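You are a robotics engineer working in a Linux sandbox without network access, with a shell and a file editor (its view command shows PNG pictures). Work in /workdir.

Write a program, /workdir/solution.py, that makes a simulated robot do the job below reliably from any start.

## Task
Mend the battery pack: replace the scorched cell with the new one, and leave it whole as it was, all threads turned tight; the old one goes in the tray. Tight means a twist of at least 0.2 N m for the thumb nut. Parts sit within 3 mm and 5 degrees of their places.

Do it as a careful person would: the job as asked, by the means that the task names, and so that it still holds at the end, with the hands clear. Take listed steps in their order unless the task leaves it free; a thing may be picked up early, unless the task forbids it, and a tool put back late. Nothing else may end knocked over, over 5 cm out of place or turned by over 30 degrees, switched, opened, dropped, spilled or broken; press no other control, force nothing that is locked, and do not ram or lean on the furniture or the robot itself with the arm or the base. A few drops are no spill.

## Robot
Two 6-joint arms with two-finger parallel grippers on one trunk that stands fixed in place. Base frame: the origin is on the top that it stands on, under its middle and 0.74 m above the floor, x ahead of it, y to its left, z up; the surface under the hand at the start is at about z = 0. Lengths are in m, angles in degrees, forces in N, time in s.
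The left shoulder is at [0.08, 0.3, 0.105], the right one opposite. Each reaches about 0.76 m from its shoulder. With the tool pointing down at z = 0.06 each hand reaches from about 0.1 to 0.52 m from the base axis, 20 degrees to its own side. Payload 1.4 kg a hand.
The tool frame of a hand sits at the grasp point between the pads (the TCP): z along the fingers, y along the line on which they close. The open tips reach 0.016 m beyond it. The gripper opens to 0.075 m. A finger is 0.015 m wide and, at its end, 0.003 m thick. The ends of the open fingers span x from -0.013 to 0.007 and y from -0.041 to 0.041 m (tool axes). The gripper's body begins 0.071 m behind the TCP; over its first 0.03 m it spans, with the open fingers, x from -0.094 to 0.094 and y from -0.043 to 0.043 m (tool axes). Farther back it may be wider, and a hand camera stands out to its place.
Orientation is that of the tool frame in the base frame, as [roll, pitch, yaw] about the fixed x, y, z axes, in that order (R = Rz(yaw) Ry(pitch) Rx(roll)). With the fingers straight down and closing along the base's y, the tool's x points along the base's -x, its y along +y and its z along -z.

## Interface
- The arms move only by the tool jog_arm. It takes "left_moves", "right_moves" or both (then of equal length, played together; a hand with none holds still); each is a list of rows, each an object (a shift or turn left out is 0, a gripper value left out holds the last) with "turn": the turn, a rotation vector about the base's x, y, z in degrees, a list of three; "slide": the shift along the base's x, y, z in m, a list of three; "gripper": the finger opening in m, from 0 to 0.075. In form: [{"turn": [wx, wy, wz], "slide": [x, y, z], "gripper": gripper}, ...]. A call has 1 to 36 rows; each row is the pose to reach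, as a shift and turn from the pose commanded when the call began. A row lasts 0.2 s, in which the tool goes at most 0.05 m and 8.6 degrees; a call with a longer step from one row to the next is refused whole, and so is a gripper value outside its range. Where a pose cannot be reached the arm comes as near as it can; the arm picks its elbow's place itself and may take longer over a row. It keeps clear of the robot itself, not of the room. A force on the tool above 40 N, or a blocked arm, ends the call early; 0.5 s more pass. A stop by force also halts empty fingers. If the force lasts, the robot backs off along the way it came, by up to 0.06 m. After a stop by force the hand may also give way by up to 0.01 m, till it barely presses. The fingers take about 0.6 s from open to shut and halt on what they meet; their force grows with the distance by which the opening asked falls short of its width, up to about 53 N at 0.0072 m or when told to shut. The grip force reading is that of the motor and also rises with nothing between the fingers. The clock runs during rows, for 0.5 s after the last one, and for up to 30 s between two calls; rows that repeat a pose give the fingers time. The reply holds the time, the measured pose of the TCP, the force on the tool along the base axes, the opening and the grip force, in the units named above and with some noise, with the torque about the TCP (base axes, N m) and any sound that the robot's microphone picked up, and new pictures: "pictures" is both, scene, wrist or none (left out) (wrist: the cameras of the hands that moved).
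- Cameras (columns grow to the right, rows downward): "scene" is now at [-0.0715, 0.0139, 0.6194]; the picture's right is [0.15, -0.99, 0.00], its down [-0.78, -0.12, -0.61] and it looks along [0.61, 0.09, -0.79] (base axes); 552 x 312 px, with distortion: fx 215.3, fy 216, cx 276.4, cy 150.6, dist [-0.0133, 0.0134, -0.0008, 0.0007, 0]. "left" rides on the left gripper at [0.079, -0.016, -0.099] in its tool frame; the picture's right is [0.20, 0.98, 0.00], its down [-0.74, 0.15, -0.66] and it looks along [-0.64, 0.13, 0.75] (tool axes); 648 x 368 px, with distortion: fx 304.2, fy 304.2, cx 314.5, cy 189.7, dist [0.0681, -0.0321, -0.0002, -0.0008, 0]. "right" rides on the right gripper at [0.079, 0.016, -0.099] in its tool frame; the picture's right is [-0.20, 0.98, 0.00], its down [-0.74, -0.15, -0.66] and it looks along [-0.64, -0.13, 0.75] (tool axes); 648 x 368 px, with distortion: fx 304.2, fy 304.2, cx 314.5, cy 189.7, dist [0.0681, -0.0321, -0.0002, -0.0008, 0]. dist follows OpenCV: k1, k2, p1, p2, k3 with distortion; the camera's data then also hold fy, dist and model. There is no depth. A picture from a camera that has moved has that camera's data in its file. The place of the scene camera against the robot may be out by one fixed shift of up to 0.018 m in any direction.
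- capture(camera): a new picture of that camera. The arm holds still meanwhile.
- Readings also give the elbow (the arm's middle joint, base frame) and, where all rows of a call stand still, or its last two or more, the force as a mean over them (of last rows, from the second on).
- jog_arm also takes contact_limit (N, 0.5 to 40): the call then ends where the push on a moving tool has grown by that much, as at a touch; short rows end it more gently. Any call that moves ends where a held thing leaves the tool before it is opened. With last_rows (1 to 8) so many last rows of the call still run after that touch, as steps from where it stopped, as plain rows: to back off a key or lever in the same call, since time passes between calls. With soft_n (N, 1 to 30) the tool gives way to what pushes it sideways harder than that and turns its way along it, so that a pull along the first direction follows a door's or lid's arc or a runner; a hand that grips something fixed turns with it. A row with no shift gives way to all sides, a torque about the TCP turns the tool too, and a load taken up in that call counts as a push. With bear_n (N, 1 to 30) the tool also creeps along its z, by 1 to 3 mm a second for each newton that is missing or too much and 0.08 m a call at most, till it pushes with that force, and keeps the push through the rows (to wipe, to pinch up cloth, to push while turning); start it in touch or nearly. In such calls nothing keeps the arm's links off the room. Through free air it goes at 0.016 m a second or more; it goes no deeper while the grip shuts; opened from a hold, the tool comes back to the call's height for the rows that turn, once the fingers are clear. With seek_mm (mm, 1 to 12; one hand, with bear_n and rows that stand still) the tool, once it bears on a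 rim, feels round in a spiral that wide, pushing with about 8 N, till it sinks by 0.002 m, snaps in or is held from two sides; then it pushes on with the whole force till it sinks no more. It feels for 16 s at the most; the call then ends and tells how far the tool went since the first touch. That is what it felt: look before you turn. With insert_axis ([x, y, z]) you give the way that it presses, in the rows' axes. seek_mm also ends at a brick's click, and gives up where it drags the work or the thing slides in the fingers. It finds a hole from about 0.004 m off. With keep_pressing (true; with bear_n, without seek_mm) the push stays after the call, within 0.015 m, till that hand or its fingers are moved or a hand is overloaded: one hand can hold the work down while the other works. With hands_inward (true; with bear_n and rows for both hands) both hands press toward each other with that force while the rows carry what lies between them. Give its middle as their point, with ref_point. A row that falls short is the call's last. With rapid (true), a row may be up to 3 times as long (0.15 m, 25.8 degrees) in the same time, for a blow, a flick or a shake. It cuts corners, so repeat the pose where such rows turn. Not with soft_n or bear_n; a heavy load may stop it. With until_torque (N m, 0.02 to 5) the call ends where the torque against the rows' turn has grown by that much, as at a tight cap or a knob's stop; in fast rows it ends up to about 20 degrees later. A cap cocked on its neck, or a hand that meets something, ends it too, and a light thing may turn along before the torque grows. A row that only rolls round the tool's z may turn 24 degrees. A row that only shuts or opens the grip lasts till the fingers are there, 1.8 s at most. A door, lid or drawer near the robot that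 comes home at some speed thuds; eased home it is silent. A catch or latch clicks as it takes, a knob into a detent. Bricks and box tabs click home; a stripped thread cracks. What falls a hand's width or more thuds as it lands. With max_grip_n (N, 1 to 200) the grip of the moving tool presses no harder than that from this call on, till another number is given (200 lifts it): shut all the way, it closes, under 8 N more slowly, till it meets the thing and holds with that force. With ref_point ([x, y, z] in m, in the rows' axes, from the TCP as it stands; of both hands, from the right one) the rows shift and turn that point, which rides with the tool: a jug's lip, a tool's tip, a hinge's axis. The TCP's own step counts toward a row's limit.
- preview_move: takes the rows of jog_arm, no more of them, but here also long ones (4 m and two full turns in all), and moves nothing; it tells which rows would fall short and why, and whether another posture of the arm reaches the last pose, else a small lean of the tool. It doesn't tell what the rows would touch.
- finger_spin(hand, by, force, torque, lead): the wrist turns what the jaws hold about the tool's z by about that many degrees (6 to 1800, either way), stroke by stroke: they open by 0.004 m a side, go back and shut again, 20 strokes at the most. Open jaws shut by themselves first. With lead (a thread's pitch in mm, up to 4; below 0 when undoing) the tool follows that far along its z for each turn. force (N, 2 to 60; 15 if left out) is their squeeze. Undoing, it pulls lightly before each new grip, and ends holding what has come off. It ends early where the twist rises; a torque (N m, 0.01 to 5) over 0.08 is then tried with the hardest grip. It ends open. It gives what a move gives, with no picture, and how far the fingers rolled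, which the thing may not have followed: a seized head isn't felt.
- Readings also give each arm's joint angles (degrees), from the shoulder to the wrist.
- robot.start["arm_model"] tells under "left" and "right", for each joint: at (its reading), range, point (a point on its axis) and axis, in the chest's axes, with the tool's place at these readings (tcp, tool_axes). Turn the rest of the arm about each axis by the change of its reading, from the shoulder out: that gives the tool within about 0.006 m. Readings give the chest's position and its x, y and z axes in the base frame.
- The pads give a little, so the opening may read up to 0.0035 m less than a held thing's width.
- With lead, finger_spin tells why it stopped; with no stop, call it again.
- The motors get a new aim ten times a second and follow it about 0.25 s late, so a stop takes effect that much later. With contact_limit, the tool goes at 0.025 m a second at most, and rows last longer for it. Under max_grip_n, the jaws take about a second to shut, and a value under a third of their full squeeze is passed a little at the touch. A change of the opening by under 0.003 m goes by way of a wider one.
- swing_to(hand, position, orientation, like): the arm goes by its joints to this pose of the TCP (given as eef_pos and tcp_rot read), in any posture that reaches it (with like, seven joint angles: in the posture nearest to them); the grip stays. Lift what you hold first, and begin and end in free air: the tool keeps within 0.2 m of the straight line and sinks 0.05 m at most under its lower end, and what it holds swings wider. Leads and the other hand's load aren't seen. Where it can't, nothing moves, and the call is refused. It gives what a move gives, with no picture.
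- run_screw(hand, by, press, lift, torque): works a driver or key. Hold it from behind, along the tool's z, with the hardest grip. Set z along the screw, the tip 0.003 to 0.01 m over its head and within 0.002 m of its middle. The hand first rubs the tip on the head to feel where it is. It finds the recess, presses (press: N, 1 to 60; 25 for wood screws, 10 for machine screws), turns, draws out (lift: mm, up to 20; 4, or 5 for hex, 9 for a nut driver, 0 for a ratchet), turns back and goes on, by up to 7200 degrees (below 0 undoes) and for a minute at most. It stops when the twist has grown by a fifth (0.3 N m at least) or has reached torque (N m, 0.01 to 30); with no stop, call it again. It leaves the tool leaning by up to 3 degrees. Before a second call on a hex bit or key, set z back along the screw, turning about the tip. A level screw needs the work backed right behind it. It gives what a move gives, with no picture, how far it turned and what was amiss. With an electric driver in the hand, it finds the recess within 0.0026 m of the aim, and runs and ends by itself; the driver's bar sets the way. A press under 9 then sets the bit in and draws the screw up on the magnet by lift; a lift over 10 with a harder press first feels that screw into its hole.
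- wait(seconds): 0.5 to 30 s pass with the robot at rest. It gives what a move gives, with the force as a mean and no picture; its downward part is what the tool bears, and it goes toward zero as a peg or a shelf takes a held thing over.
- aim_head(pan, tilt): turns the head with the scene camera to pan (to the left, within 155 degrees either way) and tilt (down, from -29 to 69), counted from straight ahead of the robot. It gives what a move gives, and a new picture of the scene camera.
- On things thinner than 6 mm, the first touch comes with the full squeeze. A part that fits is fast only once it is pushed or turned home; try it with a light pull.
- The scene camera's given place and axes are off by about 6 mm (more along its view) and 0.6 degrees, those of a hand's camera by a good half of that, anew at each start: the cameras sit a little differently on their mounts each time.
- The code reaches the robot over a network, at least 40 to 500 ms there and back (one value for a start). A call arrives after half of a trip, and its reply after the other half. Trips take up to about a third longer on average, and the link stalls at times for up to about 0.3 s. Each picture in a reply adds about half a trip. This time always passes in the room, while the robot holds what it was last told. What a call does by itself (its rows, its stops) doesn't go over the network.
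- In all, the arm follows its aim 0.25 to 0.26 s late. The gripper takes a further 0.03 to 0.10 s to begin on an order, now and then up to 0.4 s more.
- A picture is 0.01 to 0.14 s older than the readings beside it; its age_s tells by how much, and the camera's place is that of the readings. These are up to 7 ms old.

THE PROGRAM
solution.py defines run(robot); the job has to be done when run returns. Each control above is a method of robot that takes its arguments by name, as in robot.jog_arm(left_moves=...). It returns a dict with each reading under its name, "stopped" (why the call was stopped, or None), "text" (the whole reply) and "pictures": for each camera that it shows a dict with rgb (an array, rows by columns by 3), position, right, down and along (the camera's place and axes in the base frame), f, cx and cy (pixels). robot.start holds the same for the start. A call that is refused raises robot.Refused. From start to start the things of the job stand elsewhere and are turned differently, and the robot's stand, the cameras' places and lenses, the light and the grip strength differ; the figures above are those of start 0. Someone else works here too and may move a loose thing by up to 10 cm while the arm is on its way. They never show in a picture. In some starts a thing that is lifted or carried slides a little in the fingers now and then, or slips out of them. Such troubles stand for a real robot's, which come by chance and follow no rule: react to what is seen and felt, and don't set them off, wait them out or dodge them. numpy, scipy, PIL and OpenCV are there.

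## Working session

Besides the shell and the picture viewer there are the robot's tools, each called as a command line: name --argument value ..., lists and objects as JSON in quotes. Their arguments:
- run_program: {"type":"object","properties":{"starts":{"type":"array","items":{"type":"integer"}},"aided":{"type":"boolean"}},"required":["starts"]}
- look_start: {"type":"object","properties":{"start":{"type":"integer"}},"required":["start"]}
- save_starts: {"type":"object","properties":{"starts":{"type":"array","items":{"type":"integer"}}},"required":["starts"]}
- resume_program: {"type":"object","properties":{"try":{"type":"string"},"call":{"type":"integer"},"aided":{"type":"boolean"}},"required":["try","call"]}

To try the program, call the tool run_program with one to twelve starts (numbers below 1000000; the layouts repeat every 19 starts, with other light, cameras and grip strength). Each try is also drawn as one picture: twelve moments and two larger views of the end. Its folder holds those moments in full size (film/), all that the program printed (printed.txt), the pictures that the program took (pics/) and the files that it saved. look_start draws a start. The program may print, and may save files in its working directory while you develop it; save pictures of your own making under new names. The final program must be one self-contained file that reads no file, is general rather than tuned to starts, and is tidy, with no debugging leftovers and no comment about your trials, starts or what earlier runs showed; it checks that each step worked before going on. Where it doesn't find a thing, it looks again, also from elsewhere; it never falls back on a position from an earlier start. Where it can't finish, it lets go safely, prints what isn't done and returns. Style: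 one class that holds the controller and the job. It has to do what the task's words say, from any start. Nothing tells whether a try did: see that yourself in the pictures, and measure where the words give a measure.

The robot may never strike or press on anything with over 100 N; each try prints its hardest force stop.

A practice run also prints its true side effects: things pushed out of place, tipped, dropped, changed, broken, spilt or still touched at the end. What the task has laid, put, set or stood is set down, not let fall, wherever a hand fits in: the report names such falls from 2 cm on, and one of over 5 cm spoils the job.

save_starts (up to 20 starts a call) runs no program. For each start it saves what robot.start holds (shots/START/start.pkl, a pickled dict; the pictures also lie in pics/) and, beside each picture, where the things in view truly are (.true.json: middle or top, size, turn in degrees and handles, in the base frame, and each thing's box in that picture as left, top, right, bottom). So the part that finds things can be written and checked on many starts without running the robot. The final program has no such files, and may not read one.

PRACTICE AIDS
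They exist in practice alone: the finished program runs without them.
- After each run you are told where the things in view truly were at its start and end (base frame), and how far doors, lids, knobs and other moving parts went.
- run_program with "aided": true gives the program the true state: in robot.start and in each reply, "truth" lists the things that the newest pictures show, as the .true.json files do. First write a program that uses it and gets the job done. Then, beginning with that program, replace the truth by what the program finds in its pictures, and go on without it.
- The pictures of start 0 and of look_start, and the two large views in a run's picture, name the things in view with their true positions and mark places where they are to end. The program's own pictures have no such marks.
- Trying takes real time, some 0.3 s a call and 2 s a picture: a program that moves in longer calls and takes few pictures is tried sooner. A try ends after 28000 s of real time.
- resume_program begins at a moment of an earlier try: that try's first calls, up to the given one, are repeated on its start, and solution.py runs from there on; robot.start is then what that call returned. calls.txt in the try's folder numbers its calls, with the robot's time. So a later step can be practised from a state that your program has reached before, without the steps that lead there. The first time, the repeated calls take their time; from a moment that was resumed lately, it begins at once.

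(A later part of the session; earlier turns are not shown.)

```bash
cd /workdir; sed -n 1,40p runs/014_start3/printed.txt | sed -e 's/ cell([0-9-]*,[0-9-]*,3[89] [^)]*)//g' -e 's/ spacer([^)]*)//g' -e 's/ board([^)]*)//g' -e 's/ r=[0-9]*//' | grep -v "^ *truth *$" | cut -c1-170; grep -n "Trying\|MARK" runs/014_start3/printed.txt | cut -c1-100
```

```text
    truth base(347,-276,47 y-48 t0) cell(329,-140,33 y104 t0) nut(292,-215,83 y-48 t0) nut(402,-336,83 y-48 t0) tray(304,21,18 y-45 t0) holder(170,-28,12 y-45 t0) leaflet
#1 t=0 survey tray 0.95 (292,26 y135) pack 0.53 (333,-266 y-45) holder 0.86 (160,-27 y132) leaflet 0.63 (589,-196 y-57) new cell 0.60 (312,-135 y-9)
#3 t=5 travel to [ 298. -266.  145.] [  8.  -6. 105.  72.  -1.   7.] room 23 miss [-0.6 -0.1 -0.4 -0.2 -0.2 -0.4]
    truth old(355,-284,38 y-48 t180)
#4 t=5 pack 0.90 666 [ 0.   0.  -3.9 -1.5  3.5  0. ] off [-0.5 -0.2 -2.9  0.9  0.5] at [ 348.6 -273.6] -44.7
    slot 3 [ 0.74  0.53  0.56 -0.14  0.42  0.37]
#5 t=5 survey tray 0.95 (292,26 y135) pack 0.53 (333,-266 y-45) holder 0.87 (160,-27 y132) leaflet 0.64 (589,-192 y-57) new cell 0.60 (312,-135 y-9)
#6 t=21 travel to [ 279. -343.  130.] [-20. -17. 119.  68.  25. -62.] room 34 miss [ 2.1  1.4  1.7  0.4 -0.2  0.9]
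#7 t=21 pack 0.86 649 [ 1.2 -1.2  0.3 -1.  -1.  -0.5] off [-0.3 -0.2 -3.1  0.6  3.2] at [ 348.7 -276.1] -47.5
#8 t=27 travel to [ 289. -214.  146.] [ 24.  -6. 104.  77. -19.  64.] room 26 miss [-1.1 -2.4 -0.7  0.1  0.4 -0.6]
#9 t=27 pack 0.74 347 [ 2.5  4.5  0.5  2.8 -2.4  0.1] off [ 1.2 -0.5 -3.5  0.4  0.4] at [ 348.2 -273.2] -44.7
#9 t=27 MARK bring_pack_near
#10 t=37 travel to [ 348. -273.  118.] [-1. 13. 91. 79. -1. 44.] room 9 miss [ 0.1  2.6 -1.5  0.6  0.2  0.6]
#11 t=37 pack 0.66 383 [-2.1  3.1 -0.6  3.1 -1.   0.2] off [ 0.5 -0.8 -2.3 -0.6  1.9] at [ 345.8 -276.1] -45.9
#12 t=46 move [ 345.8 -276.1   78.5] miss [ 0.1 -0.9  1.7 -0.2 -0.2 -0.3] F [-2.3, 0.0, -1.7]
#13 t=47 move [ 345.8 -276.1   78.5] miss [ 0.1 -1.2  0.8 -0.  -0.2 -0.1] F [1.3, 0.3, -0.3]
#14 t=49 grip 0.000 tool [ 345.8 -275.1   77.8] F [0.0, -0.4, 0.2] [0.06, 0.03, 0.03] gap 0.0265 55.2
#15 t=51 move [ 345.8 -275.1   91.8] miss [ 0.1  1.4  6.1  0.5 -0.3 -0.1] F [-4.6, -0.4, -7.5]
#16 t=53 move [ 328.2 -252.2   86.8] miss [-0.5  2.4  2.3  0.5 -0.4  0.3] F [2.1, -0.1, -5.0]
#17 t=55 touch [ 328.2 -252.2   70.8] miss [ 0.9  0.1 -7.4 -0.1  0.2 -0. ] F [3.4, -1.2, 0.6]
#18 t=56 grip 0.038 tool [ 328.  -251.5   78.5] F [3.0, -1.1, 0.9] [-0.07, 0.02, 0.02] gap 0.0383 0.1
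#19 t=58 move [ 328.  -251.5  113.5] miss [ 0.  -2.1 -8.7 -0.8  0.9 -0.1] F [-2.3, -0.4, -1.2]
    truth base(328,-254,47 y-47 t0) nut(272,-194,83 y-47 t0) nut(384,-313,83 y-47 t0)
#20 t=58 pack 0.71 398 [ 0.4 -0.5  0.4  0.9 -0.3 -0.2] off [ 0.3 -0.7 -2.1 -1.1  2.3] at [ 325.9 -258.2] -45.4
#20 t=58 MARK stand_up new cell
#21 t=68 travel to [ 328. -143.  104.] [30. 21. 85. 77.  2. -9.] room 15 miss [-1.6 -2.1 -0.6 -0.3 -0.5 -0.1]
#22 t=68 sight new cell  True 0.70 69 [ 3.9  2.9 -1.5 -0.2 -0.  -0. ] at [ 331.8 -140.    31. ]
#23 t=71 move [ 331.8 -139.9   72. ] miss [ 1.5  1.5 -1.4  0.1 -0.1 -0.2] F [-1.7, -0.7, 0.2]
#24 t=71 sight new cell  True 0.71 80 [ 1.1  1.5 -1.1 -0.1  0.1  0. ] at [ 332.9 -138.6   29.8]
#25 t=74 move [ 333.  -138.4   60.8] miss [ 0.9 -0.5  0.2 -0.1  0.2 -0.1] F [-1.5, -2.0, -0.7]
#26 t=75 move [ 333.  -138.4   60.8] miss [ 0.6 -0.  -0.3  0.   0.2  0. ] F [-2.4, -0.3, -0.8]
#27 t=77 grip 0.000 tool [ 332.5 -138.6   61.2] F [-0.4, -0.2, 1.1] [0.01, 0.0, 0.02] gap 0.0174 33.1
#28 t=80 travel to [ 380. -140.   84.] [ 29.  30.  77.  76.   1. -33.] room 17 miss [-1.5 -0.3  1.4  0.2  0.3  0.4]
    truth cell(378,-141,54 y127 t1)
#29 t=80 in hand new cell 0.94 77 [-0.2 -0.5  0.1  0.4  0.9 -0. ] [-0.7 -0.5 31.4]
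#30 t=83 touch [ 379.  -140.9   60. ] miss [ 0.3  0.8 -0.9  0.3 -0.3 -0.2] F [-0.8, 0.8, 1.0]
#31 t=84 touch [ 378.7 -141.7   60.4] miss [ 0.5  0.5 -0.9  0.1 -0.2 -0.3] F [-2.7, -1.9, -0.7]
#32 t=85 grip 0.031 tool [ 377.9 -141.8   61.2] F [-1.5, -0.8, 0.1] [-0.01, -0.01, 0.04] gap 0.0313 0.0
#33 t=87 move [ 377.9 -141.8  101.2] miss [ 1.2  0.8  4.7  0.3 -0.8 -0.4] F [-0.6, -0.1, -1.1]
Trying again: the hand can't get at the new cell
12:#9 t=27 r=77 MARK bring_pack_near
25:#20 t=58 r=158 MARK stand_up new cell
40:Trying again: the hand can't get at the new cell
63:Trying again: the hand can't get at the new cell
87:Trying again: the hand can't get at the new cell
133:#112 t=238 r=373 MARK take_nut_off 0
173:#156 t=457 r=754 MARK take_nut_off 1
211:#199 t=633 r=1169 MARK take_lid_off
228:#213 t=661 r=1222 MARK discard_old_cell
249:#231 t=701 r=1272 MARK fit_new_cell
267:Trying again: the new cell doesn't stay where it is seen
286:Trying again: the new cell doesn't stay where it is seen
305:Trying again: the new cell doesn't stay where it is seen
346:#301 t=848 r=1430 MARK end
```

```bash
cd /workdir; ls; wc -l src/*.py
```

```text
pics
runs
shots
solution.py
src
start0
tmp
  280 src/ctrl.py
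   57 src/devbase.py
   79 src/geom.py
  569 src/job.py
   65 src/kin.py
   21 src/model.py
  103 src/shapes.py
  309 src/vision.py
 1483 total
```

```bash
cd /workdir; cat src/job.py
```

```text
    def fit_pack(self, view, guess, span):
        """The best of several fits of the pack to a picture."""
        shape, best = self.pack_shape(), None
        doubt = 3 * self.pack_doubt() + np.diag(spread(12, 12, 0, 0, 0, 5) ** 2)
        for start in ((0, 0), None, (8, 0), (-8, 0), (0, 8), (0, -8), (16, 0), (-16, 0)):
            if start is None:
                begin = search(view, shape, guess, span, np.radians([-10, -5, 0, 5, 10]), self.load())[0]
            else:
                begin = guess @ shifted(*np.array(start) * MM)
            found = fit(view, shape, guess, doubt, self.load(), start=begin)
            best = found if best is None or found.support > best.support else best
            if best.support > 0.78:
                break
        return best

    def watch_pack(self, span=0.015):
        """Takes a picture and learns from it where the pack is; gives the fit, or None if it isn't there."""
        view = self.look()
        if self.held:
            self.inspect(view)
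        found = self.fit_pack(view, self.pack, span)
        if found.support < 0.6 or found.count < 40:
            return None
        self.register(view, found)
        return found

    def inspect(self, view):
        """Measures how the held thing sits in the fingers."""
        tool = self.tool()
        axes = np.kron(np.eye(2), tool[:3, :3])
        doubt = axes @ np.diag(spread(3, 0.4, 2, 0.5, 3, 0.5) ** 2) @ axes.T
        found = fit(view, self.held.shape, tool @ self.held.frame, doubt, [(self.pack_shape(), self.pack)])
        if found.support > 0.6:
            self.held.frame = inverse(tool) @ found.frame
        return found

    # ------------------------------------------------------------ finding things

    def survey(self):
        """Finds the things on the bench with the scene camera, keeping the best sight of each."""
        picture = self.call("capture", camera="scene")["pictures"]["scene"]
        view = develop(picture, camera_frame(picture))
        ball = np.stack(combine(*[[-0.036, 0.036]] * 3), -1)
        for side in ("left", "right"):
            foot = self.foot_of(side)
            frames = links(foot, backward(foot, self.read_tool(side)))
            chain = [foot * [1, 1, 0], *(frame[:3, 3] for frame in frames[1:5]), apply(frames[6], [-0.044, 0, -0.11])]
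            for begin, end in zip(chain, chain[1:]):
                hide(view, np.vstack([begin + ball, end + ball]), grey=True)
            hide(view, apply(frames[6], HULL[(HULL[:, 2] > -0.11) & (HULL[:, 0] < 0.02)]), grey=True)
        for name, shape in (("tray", TRAY), ("pack", self.pack_shape()), ("holder", HOLDER),
                            ("leaflet", LEAFLET), ("new cell", CELL)):
            if name == "leaflet":
                frame, _ = search(view, shape, flat(0.55, 0, -np.pi / 2) @ LEANING, 0.35, np.arange(-80, 81, 8) * DEG)
                frame, score = search(view, shape, frame, 0.025, np.arange(-6, 7, 2) * DEG)
            else:
                paint, rests = KINDS[name.split()[0]]
                frame, score = scan(view, shape, paint, rests[:1])
            if score > (self.surveyed[name].score if name in self.surveyed else 0.3):
                self.surveyed[name] = Record(shape=shape, frame=frame, score=score)
            if name in self.surveyed:
                cover(view, shape, self.surveyed[name].frame)

    def viewpoints(self, place, distance):
        """Tool frames from which the hand's camera sees a place from three sides."""
        yaw, lean, more = combine(np.arange(0, 360, 15) * DEG, np.arange(0, 41, 10) * DEG, [0, 0.03])
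        tools = pose(place) @ downward(yaw, lean) @ shifted(0.02 + more, 0, -distance - more)
        score = self.rate(tools, rise=0) - 0.015 * lean - 0.1 * more
        roll = np.nan_to_num(self.joints_for(tools)[:, 5])
        return [tools[(score - 0.02 * abs(roll - wanted)).argmax()] for wanted in (0, -1.2, 1.2)]

    def seek_pack(self):
        """Finds the pack, and which way round it stands, from above it; gives the picture."""
        for tool in self.viewpoints(self.on_pack(0, 60), 0.09):
            self.travel(tool, **({} if self.held else {"grip": 0.075}))
            view = self.look(calibrate=not self.held)
            for wide in (False, True):
                guess = scan(view, self.pack_shape(), ORANGE if "lid" in self.fitted else TEAL,
                             [UPRIGHT])[0] if wide else self.pack
                found = max((self.fit_pack(view, guess @ turned(Z, turn), 0.05) for turn in (0, np.pi)),
                            key=lambda found: found.support)
                if found.support > 0.66 and found.count > 150:
                    self.pack = flat(*found.frame[:2, 3], heading(found.frame))
                    self.unsettle(0.03, 10)
                    self.register(view, found)
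                    return view
        raise RuntimeError("the pack can't be found")

    def hover(self, goal, **options):
        """Takes the hand to goal(), a frame that depends on where the pack is seen."""
        for _ in range(3):
            aim = goal()
            self.travel(aim, **options)
            self.unsettle(0.001, 0.5)
            if not self.watch_pack():
                self.seek_pack()
            elif np.linalg.norm(goal()[:3, 3] - aim[:3, 3]) < 0.008:
                return
        raise RuntimeError("the pack can't be made out from near by")

    def sight(self, view, name, wide=False):
        """Seeks a loose thing in a picture, near its last place or all over."""
        thing = self.things[name]
        others = [(other.shape, other.frame) for other in self.things.values() if other is not thing]
        others += [(self.pack_shape(), self.pack)] + self.load()
        spins = thing.shape[:, 7].all() and abs(thing.frame[2, 2]) > 0.9
        if wide:
            for body in others:
                cover(view, *body)
            guess = scan(view, thing.shape, *KINDS[name.split()[0]])[0]
        else:
            turns = [0] if spins else np.radians([-8, -4, 0, 4, 8])
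            guess = max((search(view, thing.shape, thing.frame @ end, 0.025, turns, others)
                         for end in (UPRIGHT, FLIP)[:1 + (name == "new cell")]), key=lambda match: match[1])[0]
        found = best_fit(view, thing.shape, guess, spread(8, 8, 1.5, 0.5, 0.5, 0.1 if spins and not wide else 5), others)
        if found.support > 0.66 and found.count > 25:
            thing.frame = found.frame
        return thing.frame is found.frame

    def locate(self, name):
        """Measures where a loose thing is; False if that is not where it was believed to be."""
        before = self.things[name].frame[:3, 3]
        if self.sight(self.look(), name):
            return np.linalg.norm(self.things[name].frame[:3, 3] - before) < 0.008
        for tool in self.viewpoints(before * [1, 1, 0] + 0.03 * Z, 0.12):
            self.travel(tool, **({} if self.held else {"grip": 0.075}))
            if self.sight(self.look(), name, wide=True):
                return False
        raise RuntimeError(f"the {name} can't be found")

    def scorched_slot(self, view):
        """The one slot whose cell shows no colour of a sound one, if the picture tells."""
        pixels = np.argwhere(view.seen[::2, ::2])[:, ::-1] * 2.0
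        depth, paint, _ = cast(view, [(self.pack_shape(), self.pack)], pixels)
        x, _, z = apply(inverse(self.pack), view.frame[:3, 3] + rays(view, pixels) * depth[:, None]).T / MM
        green = -sample(view.tone, pixels)[:, 1]
        sides = [green[(paint == TEAL) & (abs(x - slot) < 8) & (z > 33) & (z < 57)] for slot in SLOTS]
        colours = np.array([np.median(side) if len(side) > 15 else np.inf for side in sides])
        order = np.argsort(colours)
        return order[0] if colours[order[0]] < 0.15 and 0.3 < colours[order[1]] < np.inf else None

    # ------------------------------------------------------------ taking and setting down

    def on_pack(self, x, z):
        return apply(self.pack, np.stack(np.broadcast_arrays(x, 0, z), -1) * MM)

    def berth(self, name):
        """Where a part sits in the pack, as x and z, and how far above that it first catches; in mm."""
        if name.startswith("nut"):
            return POSTS[int(name[-1])], NUT_SEAT + THREAD, STUD_TOP - NUT_SEAT - THREAD
        return (0, LID_SEAT, STUD_TOP - LID_SEAT) if name == "lid" else (SLOTS[self.slot], CELL_SEAT, SOCKET)

    def seat(self, name):
        return pose(self.on_pack(*self.berth(name)[:2]), self.pack[:3, :3])

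    def hold(self, name, shape, frame):
        """Shuts the fingers on a thing that lies between them."""
        gap = self.grip(0, 40)
        if abs(gap + 0.0015 - 2 * bounds(shape)[0, 3]) > 0.004:
            raise RuntimeError(f"the fingers missed the {name}")
        self.things.pop(name, None)
        self.fitted.pop(name, None)
        self.held = Record(name=name, shape=shape, frame=inverse(self.tool()) @ frame, gap=gap)
        self.held.frame[1, 3] = 0

    def note_let_go(self):
        """Notes where the thing that has left the fingers will be: in its seat, or on the bench below."""
        name, shape, frame = self.held.name, self.held.shape, self.tool() @ self.held.frame
        x, z, mouth = self.berth(name)
        off = difference(frame, self.seat(name))[:3] / MM
        if np.hypot(*off[:2]) < 5 and off[2] < mouth - 2:
            self.fitted[name] = lifted(shape, x, z)
        else:
            self.things[name] = Record(shape=shape, frame=flat(*frame[:2, 3], heading(frame)) @ resting(shape, UPRIGHT))
        self.held = None

    def lose(self):
        name = self.held.name
        self.note_let_go()
        raise RuntimeError(f"the {name} slipped out of the fingers")

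    def release(self, wider=0.012):
        if self.held:
            self.note_let_go()
        self.grip(min(0.075, self.reading("finger_gap") + wider))

    def rise(self, height, **options):
        self.move(self.eased(raised(self.tool(), height)), **options)

    def pick(self, name, grasps):
        """Picks a loose thing up by the grasp that has most room; False if none has any."""
        thing = self.things[name]
        spins = ALL_ROUND if thing.shape[:, 7].all() else ALL_ROUND[:1]
        for _ in range(4):
            tools = (thing.frame @ spins[:, None] @ grasps).reshape(-1, 4, 4)
            score = np.where(abs(tools[:, 2, 1]) < 0.1, self.rate(tools, [name], 0.04), -1)
            if score.max() < 0.004:
                return False
            effort = np.abs(np.nan_to_num(self.joints_for(tools)) - self.joints()).max(1)
            spin, number = divmod((score - 0.002 * effort).argmax(), len(grasps))
            thing.frame, chosen = thing.frame @ spins[spin], grasps[number]
            clear = apply(thing.frame, skin(thing.shape))[:, 2].max() - apply(thing.frame @ chosen, HULL)[:, 2].min()
            self.travel(self.eased(raised(thing.frame @ chosen, clear + 0.022)),
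                        grip=2 * bounds(thing.shape)[0, 3] + 0.02)
            if self.locate(name):
                self.move(raised(thing.frame @ chosen, 0.01))
                if self.locate(name):
                    self.move(thing.frame @ chosen, pace=0.005)
                    self.settle(thing.frame @ chosen, MM, 1)
                    self.hold(name, thing.shape, thing.frame)
                    return True
        raise RuntimeError(f"the {name} doesn't stay where it is seen")

    def fetch(self, name, grasps, makeshifts):
        """Picks a thing up by one of the grasps, if need be after moving it by a makeshift one."""
        if not self.pick(name, grasps):
            if self.pick(name, makeshifts):
                self.park()
            if not self.pick(name, grasps):
                raise RuntimeError(f"the hand can't get at the {name}")

    def best_place(self, places, grasps):
        """The place where the held thing, and the hand in each of these grasps, have most room."""
        score = np.full(len(places), np.inf)
        for tool in grasps:
            left = score > 0
            score[left] = np.minimum(score[left], self.rate(places[left] @ tool))
        fits = score > 0
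        apart = self.room(places[fits], skin(self.held.shape))
        way = np.linalg.norm(places[fits, :3, 3] - self.tool()[:3, 3], axis=1)
        score[fits] = np.minimum(score[fits], apart * 0.7) + 0.05 * apart.clip(0, 0.08) - 0.01 * way
        return places[score.argmax()], score.max()

    def bench_place(self, tilt, then=()):
        """A free place of the bench for the held thing, tilted so, that also suits further grasps."""
        x, y, yaw = combine(np.arange(0.1, 0.48, 0.02), np.arange(-0.42, 0.43, 0.02), np.arange(0, 360, 20) * DEG)
        out = np.hypot(x - self.foot[0], y - self.foot[1])
        keep = on_bench(x, y) & (out > 0.2) & (out < 0.39)
        places = flat(x[keep], y[keep], yaw[keep]) @ resting(self.held.shape, tilt)
        place, score = self.best_place(places, [inverse(self.held.frame), *then])
        if score < 0:
            raise RuntimeError(f"there is no room for the {self.held.name}")
        return place

    def set_down(self, place, height=0.02, wider=0.014):
        """Brings the held thing to rest at a place, and opens the fingers."""
        self.travel(raised(place, height) @ inverse(self.held.frame))
        self.inspect(self.look())
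        goal = place @ inverse(self.held.frame)
        self.move(raised(goal, -4 * MM), pace=0.004, touch=True)
        self.move(raised(self.tool(), -0.5 * MM), touch=True)
        name = self.held.name
        self.release(wider)
        self.things[name].frame = place

    def park(self):
        """Sets the held thing down, as it hangs, on a free place of the bench."""
        axis = (self.tool() @ self.held.frame)[2, :3]
        tilt = turned(Y, np.round(np.arctan2(-axis[0], axis[2]) / (np.pi / 2)) * np.pi / 2)
        self.set_down(self.bench_place(tilt))
        self.rise(0.04)

    def take(self, name, shape, grasps):
        """Grips a part that sits in the pack."""
        chosen = grasps[slack(self.joints_for(raised(self.seat(name) @ grasps, 0.035))).argmax()]
        self.hover(lambda: self.eased(raised(self.seat(name) @ chosen, 0.04)), grip=2 * bounds(shape)[0, 3] + 0.014)
        self.move(raised(self.seat(name) @ chosen, 0.004))
        self.watch_pack()
        self.settle(self.seat(name) @ chosen)
        self.hold(name, shape, self.seat(name))

    def insert(self, turn):
        """Feels the held part, turned so, down into its seat, trying the likeliest spots first, and lets it go."""
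        goal = self.seat(self.held.name) @ turn @ inverse(self.held.frame)
        mouth = self.berth(self.held.name)[2] * MM
        spots = np.stack(combine(*[np.arange(-4, 4.1, 0.25) * MM] * 2), -1)
        chance = np.exp(-np.linalg.norm(spots, axis=1) / MM)
        for _ in range(16):
            aim = shifted(*spots[chance.argmax()]) @ goal
            self.move(raised(aim, mouth + 4 * MM), pace=0.008)
            self.settle(raised(aim, mouth + 4 * MM), 0.5 * MM)
            self.move(raised(aim, mouth - 8 * MM), pace=0.003, touch=True)
            reached = difference(self.tool(), goal)[:3]
            if reached[2] < mouth - 4 * MM:
                break
            chance *= 1 - 0.95 * np.exp(-(np.linalg.norm(spots - reached[:2], axis=1) / (1.1 * MM)) ** 4)
        else:
            self.move(raised(aim, mouth + 8 * MM))
            raise RuntimeError(f"the {self.held.name} doesn't go in")
        goal = shifted(*reached[:2]) @ goal
        for sway in (0, 2, 4):
            self.move(raised(goal, -5 * MM), pace=0.004, touch=True)
            if difference(self.tool(), goal)[2] < 3 * MM:
                self.move(raised(self.tool(), -MM), touch=True)
                return self.release()
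            angle = np.arange(1, 17) * np.pi / 4
            ring = shifted(np.cos(angle) * (sway + 2) * MM, np.sin(angle) * (sway + 2) * MM) @ raised(self.tool(), -4 * MM)
            self.follow(self.joints_for(ring), touch=True)
        self.move(raised(goal, mouth + 8 * MM), pace=0.005)
        raise RuntimeError(f"the {self.held.name} doesn't go home")

    # ------------------------------------------------------------ the whole pack

    def carry_plan(self, place):
        """The pack's way to a place, the best grasp for it, and the least room along it."""
        step = difference(place, self.pack)
        way = np.array([nudged(self.pack, step * share) for share in np.linspace(0, 1, 9)])
        apart = self.room(way, skin(BASE), ["pack"])
        lean, yaw, along = combine(np.arange(-20, 31, 10), [0, 180], np.arange(-30, 31, 10))
        grasps = grasp(LID_SEAT + 5, lean, yaw, along)
        tools = way[::2, None] @ grasps
        score = self.rate(tools.reshape(-1, 4, 4), ["pack"], 0.035).reshape(5, -1).min(0)
        roll = np.nan_to_num(self.joints_for(tools)[..., 5])
        score[np.ptp(roll, axis=0) > np.pi] = -1
        best = (score.clip(None, 0.02) - 1e-4 * abs(lean) - 1.5e-4 * abs(along)).argmax()
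        return grasps[best], min(score[best], apart.min() - min(apart[0], apart[-1], 0.02) + 0.012)

    def carry_pack(self, place):
        """Carries the closed pack, just clear of the bench, to a place."""
        chosen, room = self.carry_plan(place)
        if room < 0.003:
            raise RuntimeError("there is no way to carry the pack")
        self.hover(lambda: self.eased(raised(self.pack @ chosen, 0.04)), grip=0.042)
        self.move(self.pack @ chosen, pace=0.008)
        self.settle(self.pack @ chosen, MM, 1)
        if abs(self.grip(0) - 0.026) > 0.004:
            raise RuntimeError("the fingers missed the pack")
        chosen = inverse(self.pack) @ self.tool()
        try:
            self.rise(0.014, pace=0.004)
            self.settle(raised(self.pack @ chosen, 0.009), 2 * MM, 1)
            self.move(raised(place @ chosen, 0.009), pace=0.01)
            self.move(raised(place @ chosen, -0.007), pace=0.003, touch=True)
        finally:
            frame = self.tool() @ inverse(chosen)
            self.pack = flat(*frame[:2, 3], heading(frame))
            self.unsettle(0.005, 3)
        self.release()
        self.rise(0.035)
        if not self.watch_pack():
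            self.seek_pack()

    def work_room(self, places):
        """For each place of the pack, the hand's room while it turns the nuts."""
        score = np.full(len(places), np.inf)
        for x, roll in zip(*combine(POSTS, [0, -110, 110, -55, 55])):
            left = score > 0
            nuts = (places[left] @ shifted(x * MM, 0, (NUT_SEAT + 24) * MM))[:, :3, 3]
            score[left] = np.minimum(score[left], self.rate(self.over(nuts, roll * DEG), ["pack", "new cell"], 0.028))
        return score

    def bring_pack_near(self):
        """Draws the pack to where the wrist can turn both nuts, unless it stands there."""
        if self.work_room(self.pack[None])[0] > 0.017:
            return
        x, y, turn = combine(*[np.arange(-0.2, 0.21, 0.02)] * 2, np.arange(-60, 61, 15) * DEG)
        places = flat(x + self.pack[0, 3], y + self.pack[1, 3], turn + heading(self.pack))
        ends = scatter(places, np.array([[-0.1, 0, 0], [0.1, 0, 0]]))
        score = np.minimum(self.work_room(places), self.room(places, skin(BASE), ["pack"])).clip(None, 0.03)
        score[~on_bench(ends[..., 0], ends[..., 1]).all(1)] = -1
        order = np.argsort(0.1 * np.hypot(x, y) + 0.008 * abs(turn) - score)
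        for place in places[order[score[order] > 0.012]][:150]:
            if self.carry_plan(place)[1] > 0.008:
                return self.carry_pack(place)
        raise RuntimeError("there is no place where the hand could turn the nuts")

    def put_pack_back(self):
        if np.linalg.norm(difference(self.home, self.pack) * [1, 1, 0, 0, 0, 0.1]) > 0.012:
            self.carry_pack(self.home)

    # ------------------------------------------------------------ the cells

    def stand_up(self, name):
        """Gets a cell to stand on the bench with its frame upright; an inverted one is laid down on the way."""
        for _ in range(4):
            up = self.things[name].frame[2, 2]
            if up > 0.7:
                return
            if up > -0.7:
                self.fetch(name, grasp(8, [-52, 52]), grasp(0, np.arange(52, 129, 19)))
            else:
                self.fetch(name, grasp(-8, [-128, 128]), grasp(-18, np.arange(130, 241, 10)))
                self.change_ends(name)
            self.set_down(self.bench_place(UPRIGHT))
            self.rise(0.04)
            self.locate(name)
        raise RuntimeError(f"the {name} doesn't stay standing")

    def change_ends(self, name):
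        """Lays the held cell down and, with the fingers close about it, swings over to its other end."""
        side = np.sign(self.tool()[2, 0])
        grasps = grasp(np.linspace(-8, 8, 13), side * np.linspace(128, 52, 13))
        self.set_down(self.bench_place(turned(Y, side * np.pi / 2), grasps[[6, 12]]), wider=0.01)
        cell = self.things[name]
        self.follow(self.joints_for(raised(cell.frame, MM) @ grasps))
        self.sight(self.look(), name)
        self.settle(cell.frame @ grasps[-1], MM)
        self.hold(name, cell.shape, cell.frame)

    def beside_pack(self, tool):
        """The tool shifted out of the row, to the side where it has more room."""
        tools = pose(np.outer([-0.045, 0.045], self.pack[:3, 1])) @ tool
        return tools[self.rate(tools, ["pack"], 0).argmax()]

    def tray_place(self, tool):
        """The best place for a cell in the tray, if the hand gets there in this grasp."""
        x, y, yaw = combine(np.linspace(-0.04, 0.04, 5), np.linspace(-0.026, 0.026, 5), np.arange(0, 360, 15) * DEG)
        places = self.things["tray"].frame @ flat(x, y, yaw, 36.5 * MM)
        score = self.rate(places @ tool, rise=0.045).clip(None, 0.015) - 0.05 * np.hypot(x, y)
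        return places[score.argmax()] if score.max() > 0.003 else None

    def discard_old_cell(self):
        name = "old cell"
        if name in self.fitted:
            self.take(name, SCORCHED, TOP_GRASPS)
            self.rise(0.032, pace=0.005)
            self.move(self.beside_pack(self.tool()), pace=0.008)
        else:
            self.locate(name)
            self.stand_up(name)
            self.fetch(name, TOP_GRASPS[:1], grasp(18, np.arange(-50, 61, 10)))
        for _ in range(5):
            place = self.tray_place(inverse(self.held.frame))
            if place is None:
                fitting = [tool for tool in grasp(18, np.arange(20, 61, 10)) if self.tray_place(tool) is not None]
                if not fitting:
                    raise RuntimeError("the tray is out of reach")
                self.park()
                self.fetch(name, np.array(fitting[1:2] or fitting), TOP_GRASPS[:1])
                continue
            self.travel(raised(place, 0.045) @ inverse(self.held.frame))
            if self.locate("tray"):
                self.set_down(place, 0.045)
                return self.rise(0.04)
        raise RuntimeError("the tray doesn't stay where it is seen")

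    def fit_new_cell(self):
        name = "new cell"
        if name in self.fitted:
            return
        self.stand_up(name)
        self.fetch(name, TOP_GRASPS[:1], grasp(18, np.arange(-50, 61, 10)))
        turns = turned(Z, np.array([0, np.pi]))
        turn = turns[slack(self.joints_for(raised(self.seat(name) @ turns, 0.03) @ TOP_GRASPS[0])).argmax()]
        self.hover(lambda: self.beside_pack(raised(self.seat(name) @ turn, 0.032) @ inverse(self.held.frame)))
        self.move(raised(self.seat(name) @ turn, 0.032) @ inverse(self.held.frame), pace=0.008)
        self.watch_pack()
        self.insert(turn)
        self.rise(0.035)

    # ------------------------------------------------------------ the lid: contact board and spacer together

    def take_lid_off(self):
        if "lid" in self.fitted:
            self.take("lid", LID, LID_GRASPS)
            self.rise(0.04, pace=0.004)
            self.park()

    def fit_lid(self):
        if "lid" in self.fitted:
            return
        fitting = slack(self.joints_for(raised(self.seat("lid") @ LID_GRASPS, 0.04))) > 2
        self.fetch("lid", LID_GRASPS[fitting], grasp(5, *combine(np.arange(-20, 41, 10), [0, 180])))
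        self.hover(lambda: self.beside_pack(raised(self.seat("lid"), 0.042) @ inverse(self.held.frame)))
        self.move(raised(self.seat("lid"), 0.04) @ inverse(self.held.frame), pace=0.008)
        self.watch_pack()
        self.insert(UPRIGHT)
        self.rise(0.035)

    # ------------------------------------------------------------ the nuts

    def at_nut(self, post, height, roll):
        """The tool round a nut that stands so many mm above its seat, with the last joint at roll degrees."""
        return self.over(self.on_pack(POSTS[post], NUT_SEAT + 23.5 + height), roll * DEG)

    def reach_nut(self, post, height, roll):
        self.hover(lambda: self.at_nut(post, 20, roll), grip=0.034)
        self.move(self.at_nut(post, height, roll))
        self.settle(self.at_nut(post, height, roll), tries=1)

    def twirl(self, post, height, sense, push=0):
        """One stroke with the nut and back without it; sense 1 turns left, as in undoing."""
        share = np.cumsum([1, 2] + [3] * 7 + [2, 1]) / 27
        roll = sense * (110 - 220 * share)
        hump = max(0, 6 - height) * np.minimum(1, np.minimum(4 * share, 6 * (1 - share)))
        if not self.follow(0.022, self.joints_for(self.at_nut(post, height - push, roll)), 0.036,
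                           self.joints_for(self.at_nut(post, height + hump, -roll)), rapid=True):
            raise RuntimeError(f"the hand was stopped at a nut ({self.reply['stopped']})")
        self.fitted[f"nut {post}"] = lifted(NUT, POSTS[post], NUT_SEAT + height)
        self.unsettle(0.001, 0.7)
        if not (self.watch_pack() or self.watch_pack(0.04)):
            raise RuntimeError("the pack has shifted under the hand")

    def take_nut_off(self, post):
        name = f"nut {post}"
        if name not in self.fitted:
            return
        height = self.fitted[name][:, 4].min() / MM - NUT_SEAT
        self.reach_nut(post, height, 110)
        for _ in range(int(np.ceil((THREAD - height) / STROKE_RISE)) or 3):
            height = min(THREAD, height + STROKE_RISE)
            self.twirl(post, height, 1)
        self.hold(name, NUT, self.seat(name))
        self.rise(0.02, pace=0.005)
        self.watch_pack()
        self.park()

    def fit_nut(self, post):
        name = f"nut {post}"
        if name in self.fitted:
            return
        self.fetch(name, grasp(10.5)[None], grasp(10.5, np.arange(-30, 41, 10)))
        turns = turned(Z, np.pi * (1 - post) + np.radians([-40, 40, -90, 90, 180]))
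        fitting = self.rate(raised(self.seat(name) @ turns, 0.02) @ grasp(10.5), ["pack"], 0.003) > 0.008
        turn = turns[fitting.argmax()]
        self.hover(lambda: raised(self.seat(name) @ turn, 0.02) @ inverse(self.held.frame))
        self.insert(turn)
        self.rise(0.015)

    # ------------------------------------------------------------ the job

    def get_bearings(self):
        """Finds everything, chooses the arm, learns its errors and sees which cell is scorched."""
        self.survey()
        self.pack = self.surveyed["pack"].frame
        middle = sum(self.surveyed[name].frame[1, 3] for name in ("pack", "pack", "tray", "new cell"))
        self.use("left" if middle > 0 else "right")
        self.things = {name: Record(**vars(thing)) for name, thing in self.surveyed.items() if name != "pack"}
        self.look(calibrate=True)
        self.slot = self.scorched_slot(self.seek_pack())
        self.survey()
        error = (self.pack - self.surveyed["pack"].frame)[:3, 3]
        error *= np.linalg.norm(error) < 0.04
        self.things = {name: Record(shape=thing.shape, frame=pose(error) @ thing.frame)
                       for name, thing in self.surveyed.items() if name != "pack"}
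        for tool in self.viewpoints(self.on_pack(0, 60), 0.08)[1:]:
            self.travel(tool)
            view = self.look(calibrate=True)
            found = self.fit_pack(view, self.pack, 0.025)
            if found.support > 0.6:
                self.register(view, found)
                self.slot = self.scorched_slot(view) if self.slot is None else self.slot
        if self.slot is None:
            raise RuntimeError("no cell can be told as the scorched one")
        self.home = self.pack
        del self.fitted[f"cell {self.slot}"]
        self.fitted["old cell"] = lifted(SCORCHED, SLOTS[self.slot], CELL_SEAT)
        cell = self.things["new cell"]
        cell.shape, cell.frame = for_slot(CELL, self.slot), cell.frame @ turned(Y, np.pi * self.slot)

    def recover(self):
        """Gets the hand free and empty after a step has failed."""
        if self.held:
            self.rise(0.015)
            self.park()
        else:
            self.release(0.01)
            self.rise(0.04)

    def attempt(self, step, *arguments):
        for tries_left in (3, 2, 1, 0):
            try:
                if tries_left < 3:
                    self.recover()
                return step(*arguments)
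            except RuntimeError as trouble:
                if not tries_left:
                    raise
                print(f"Trying again: {trouble}")
```

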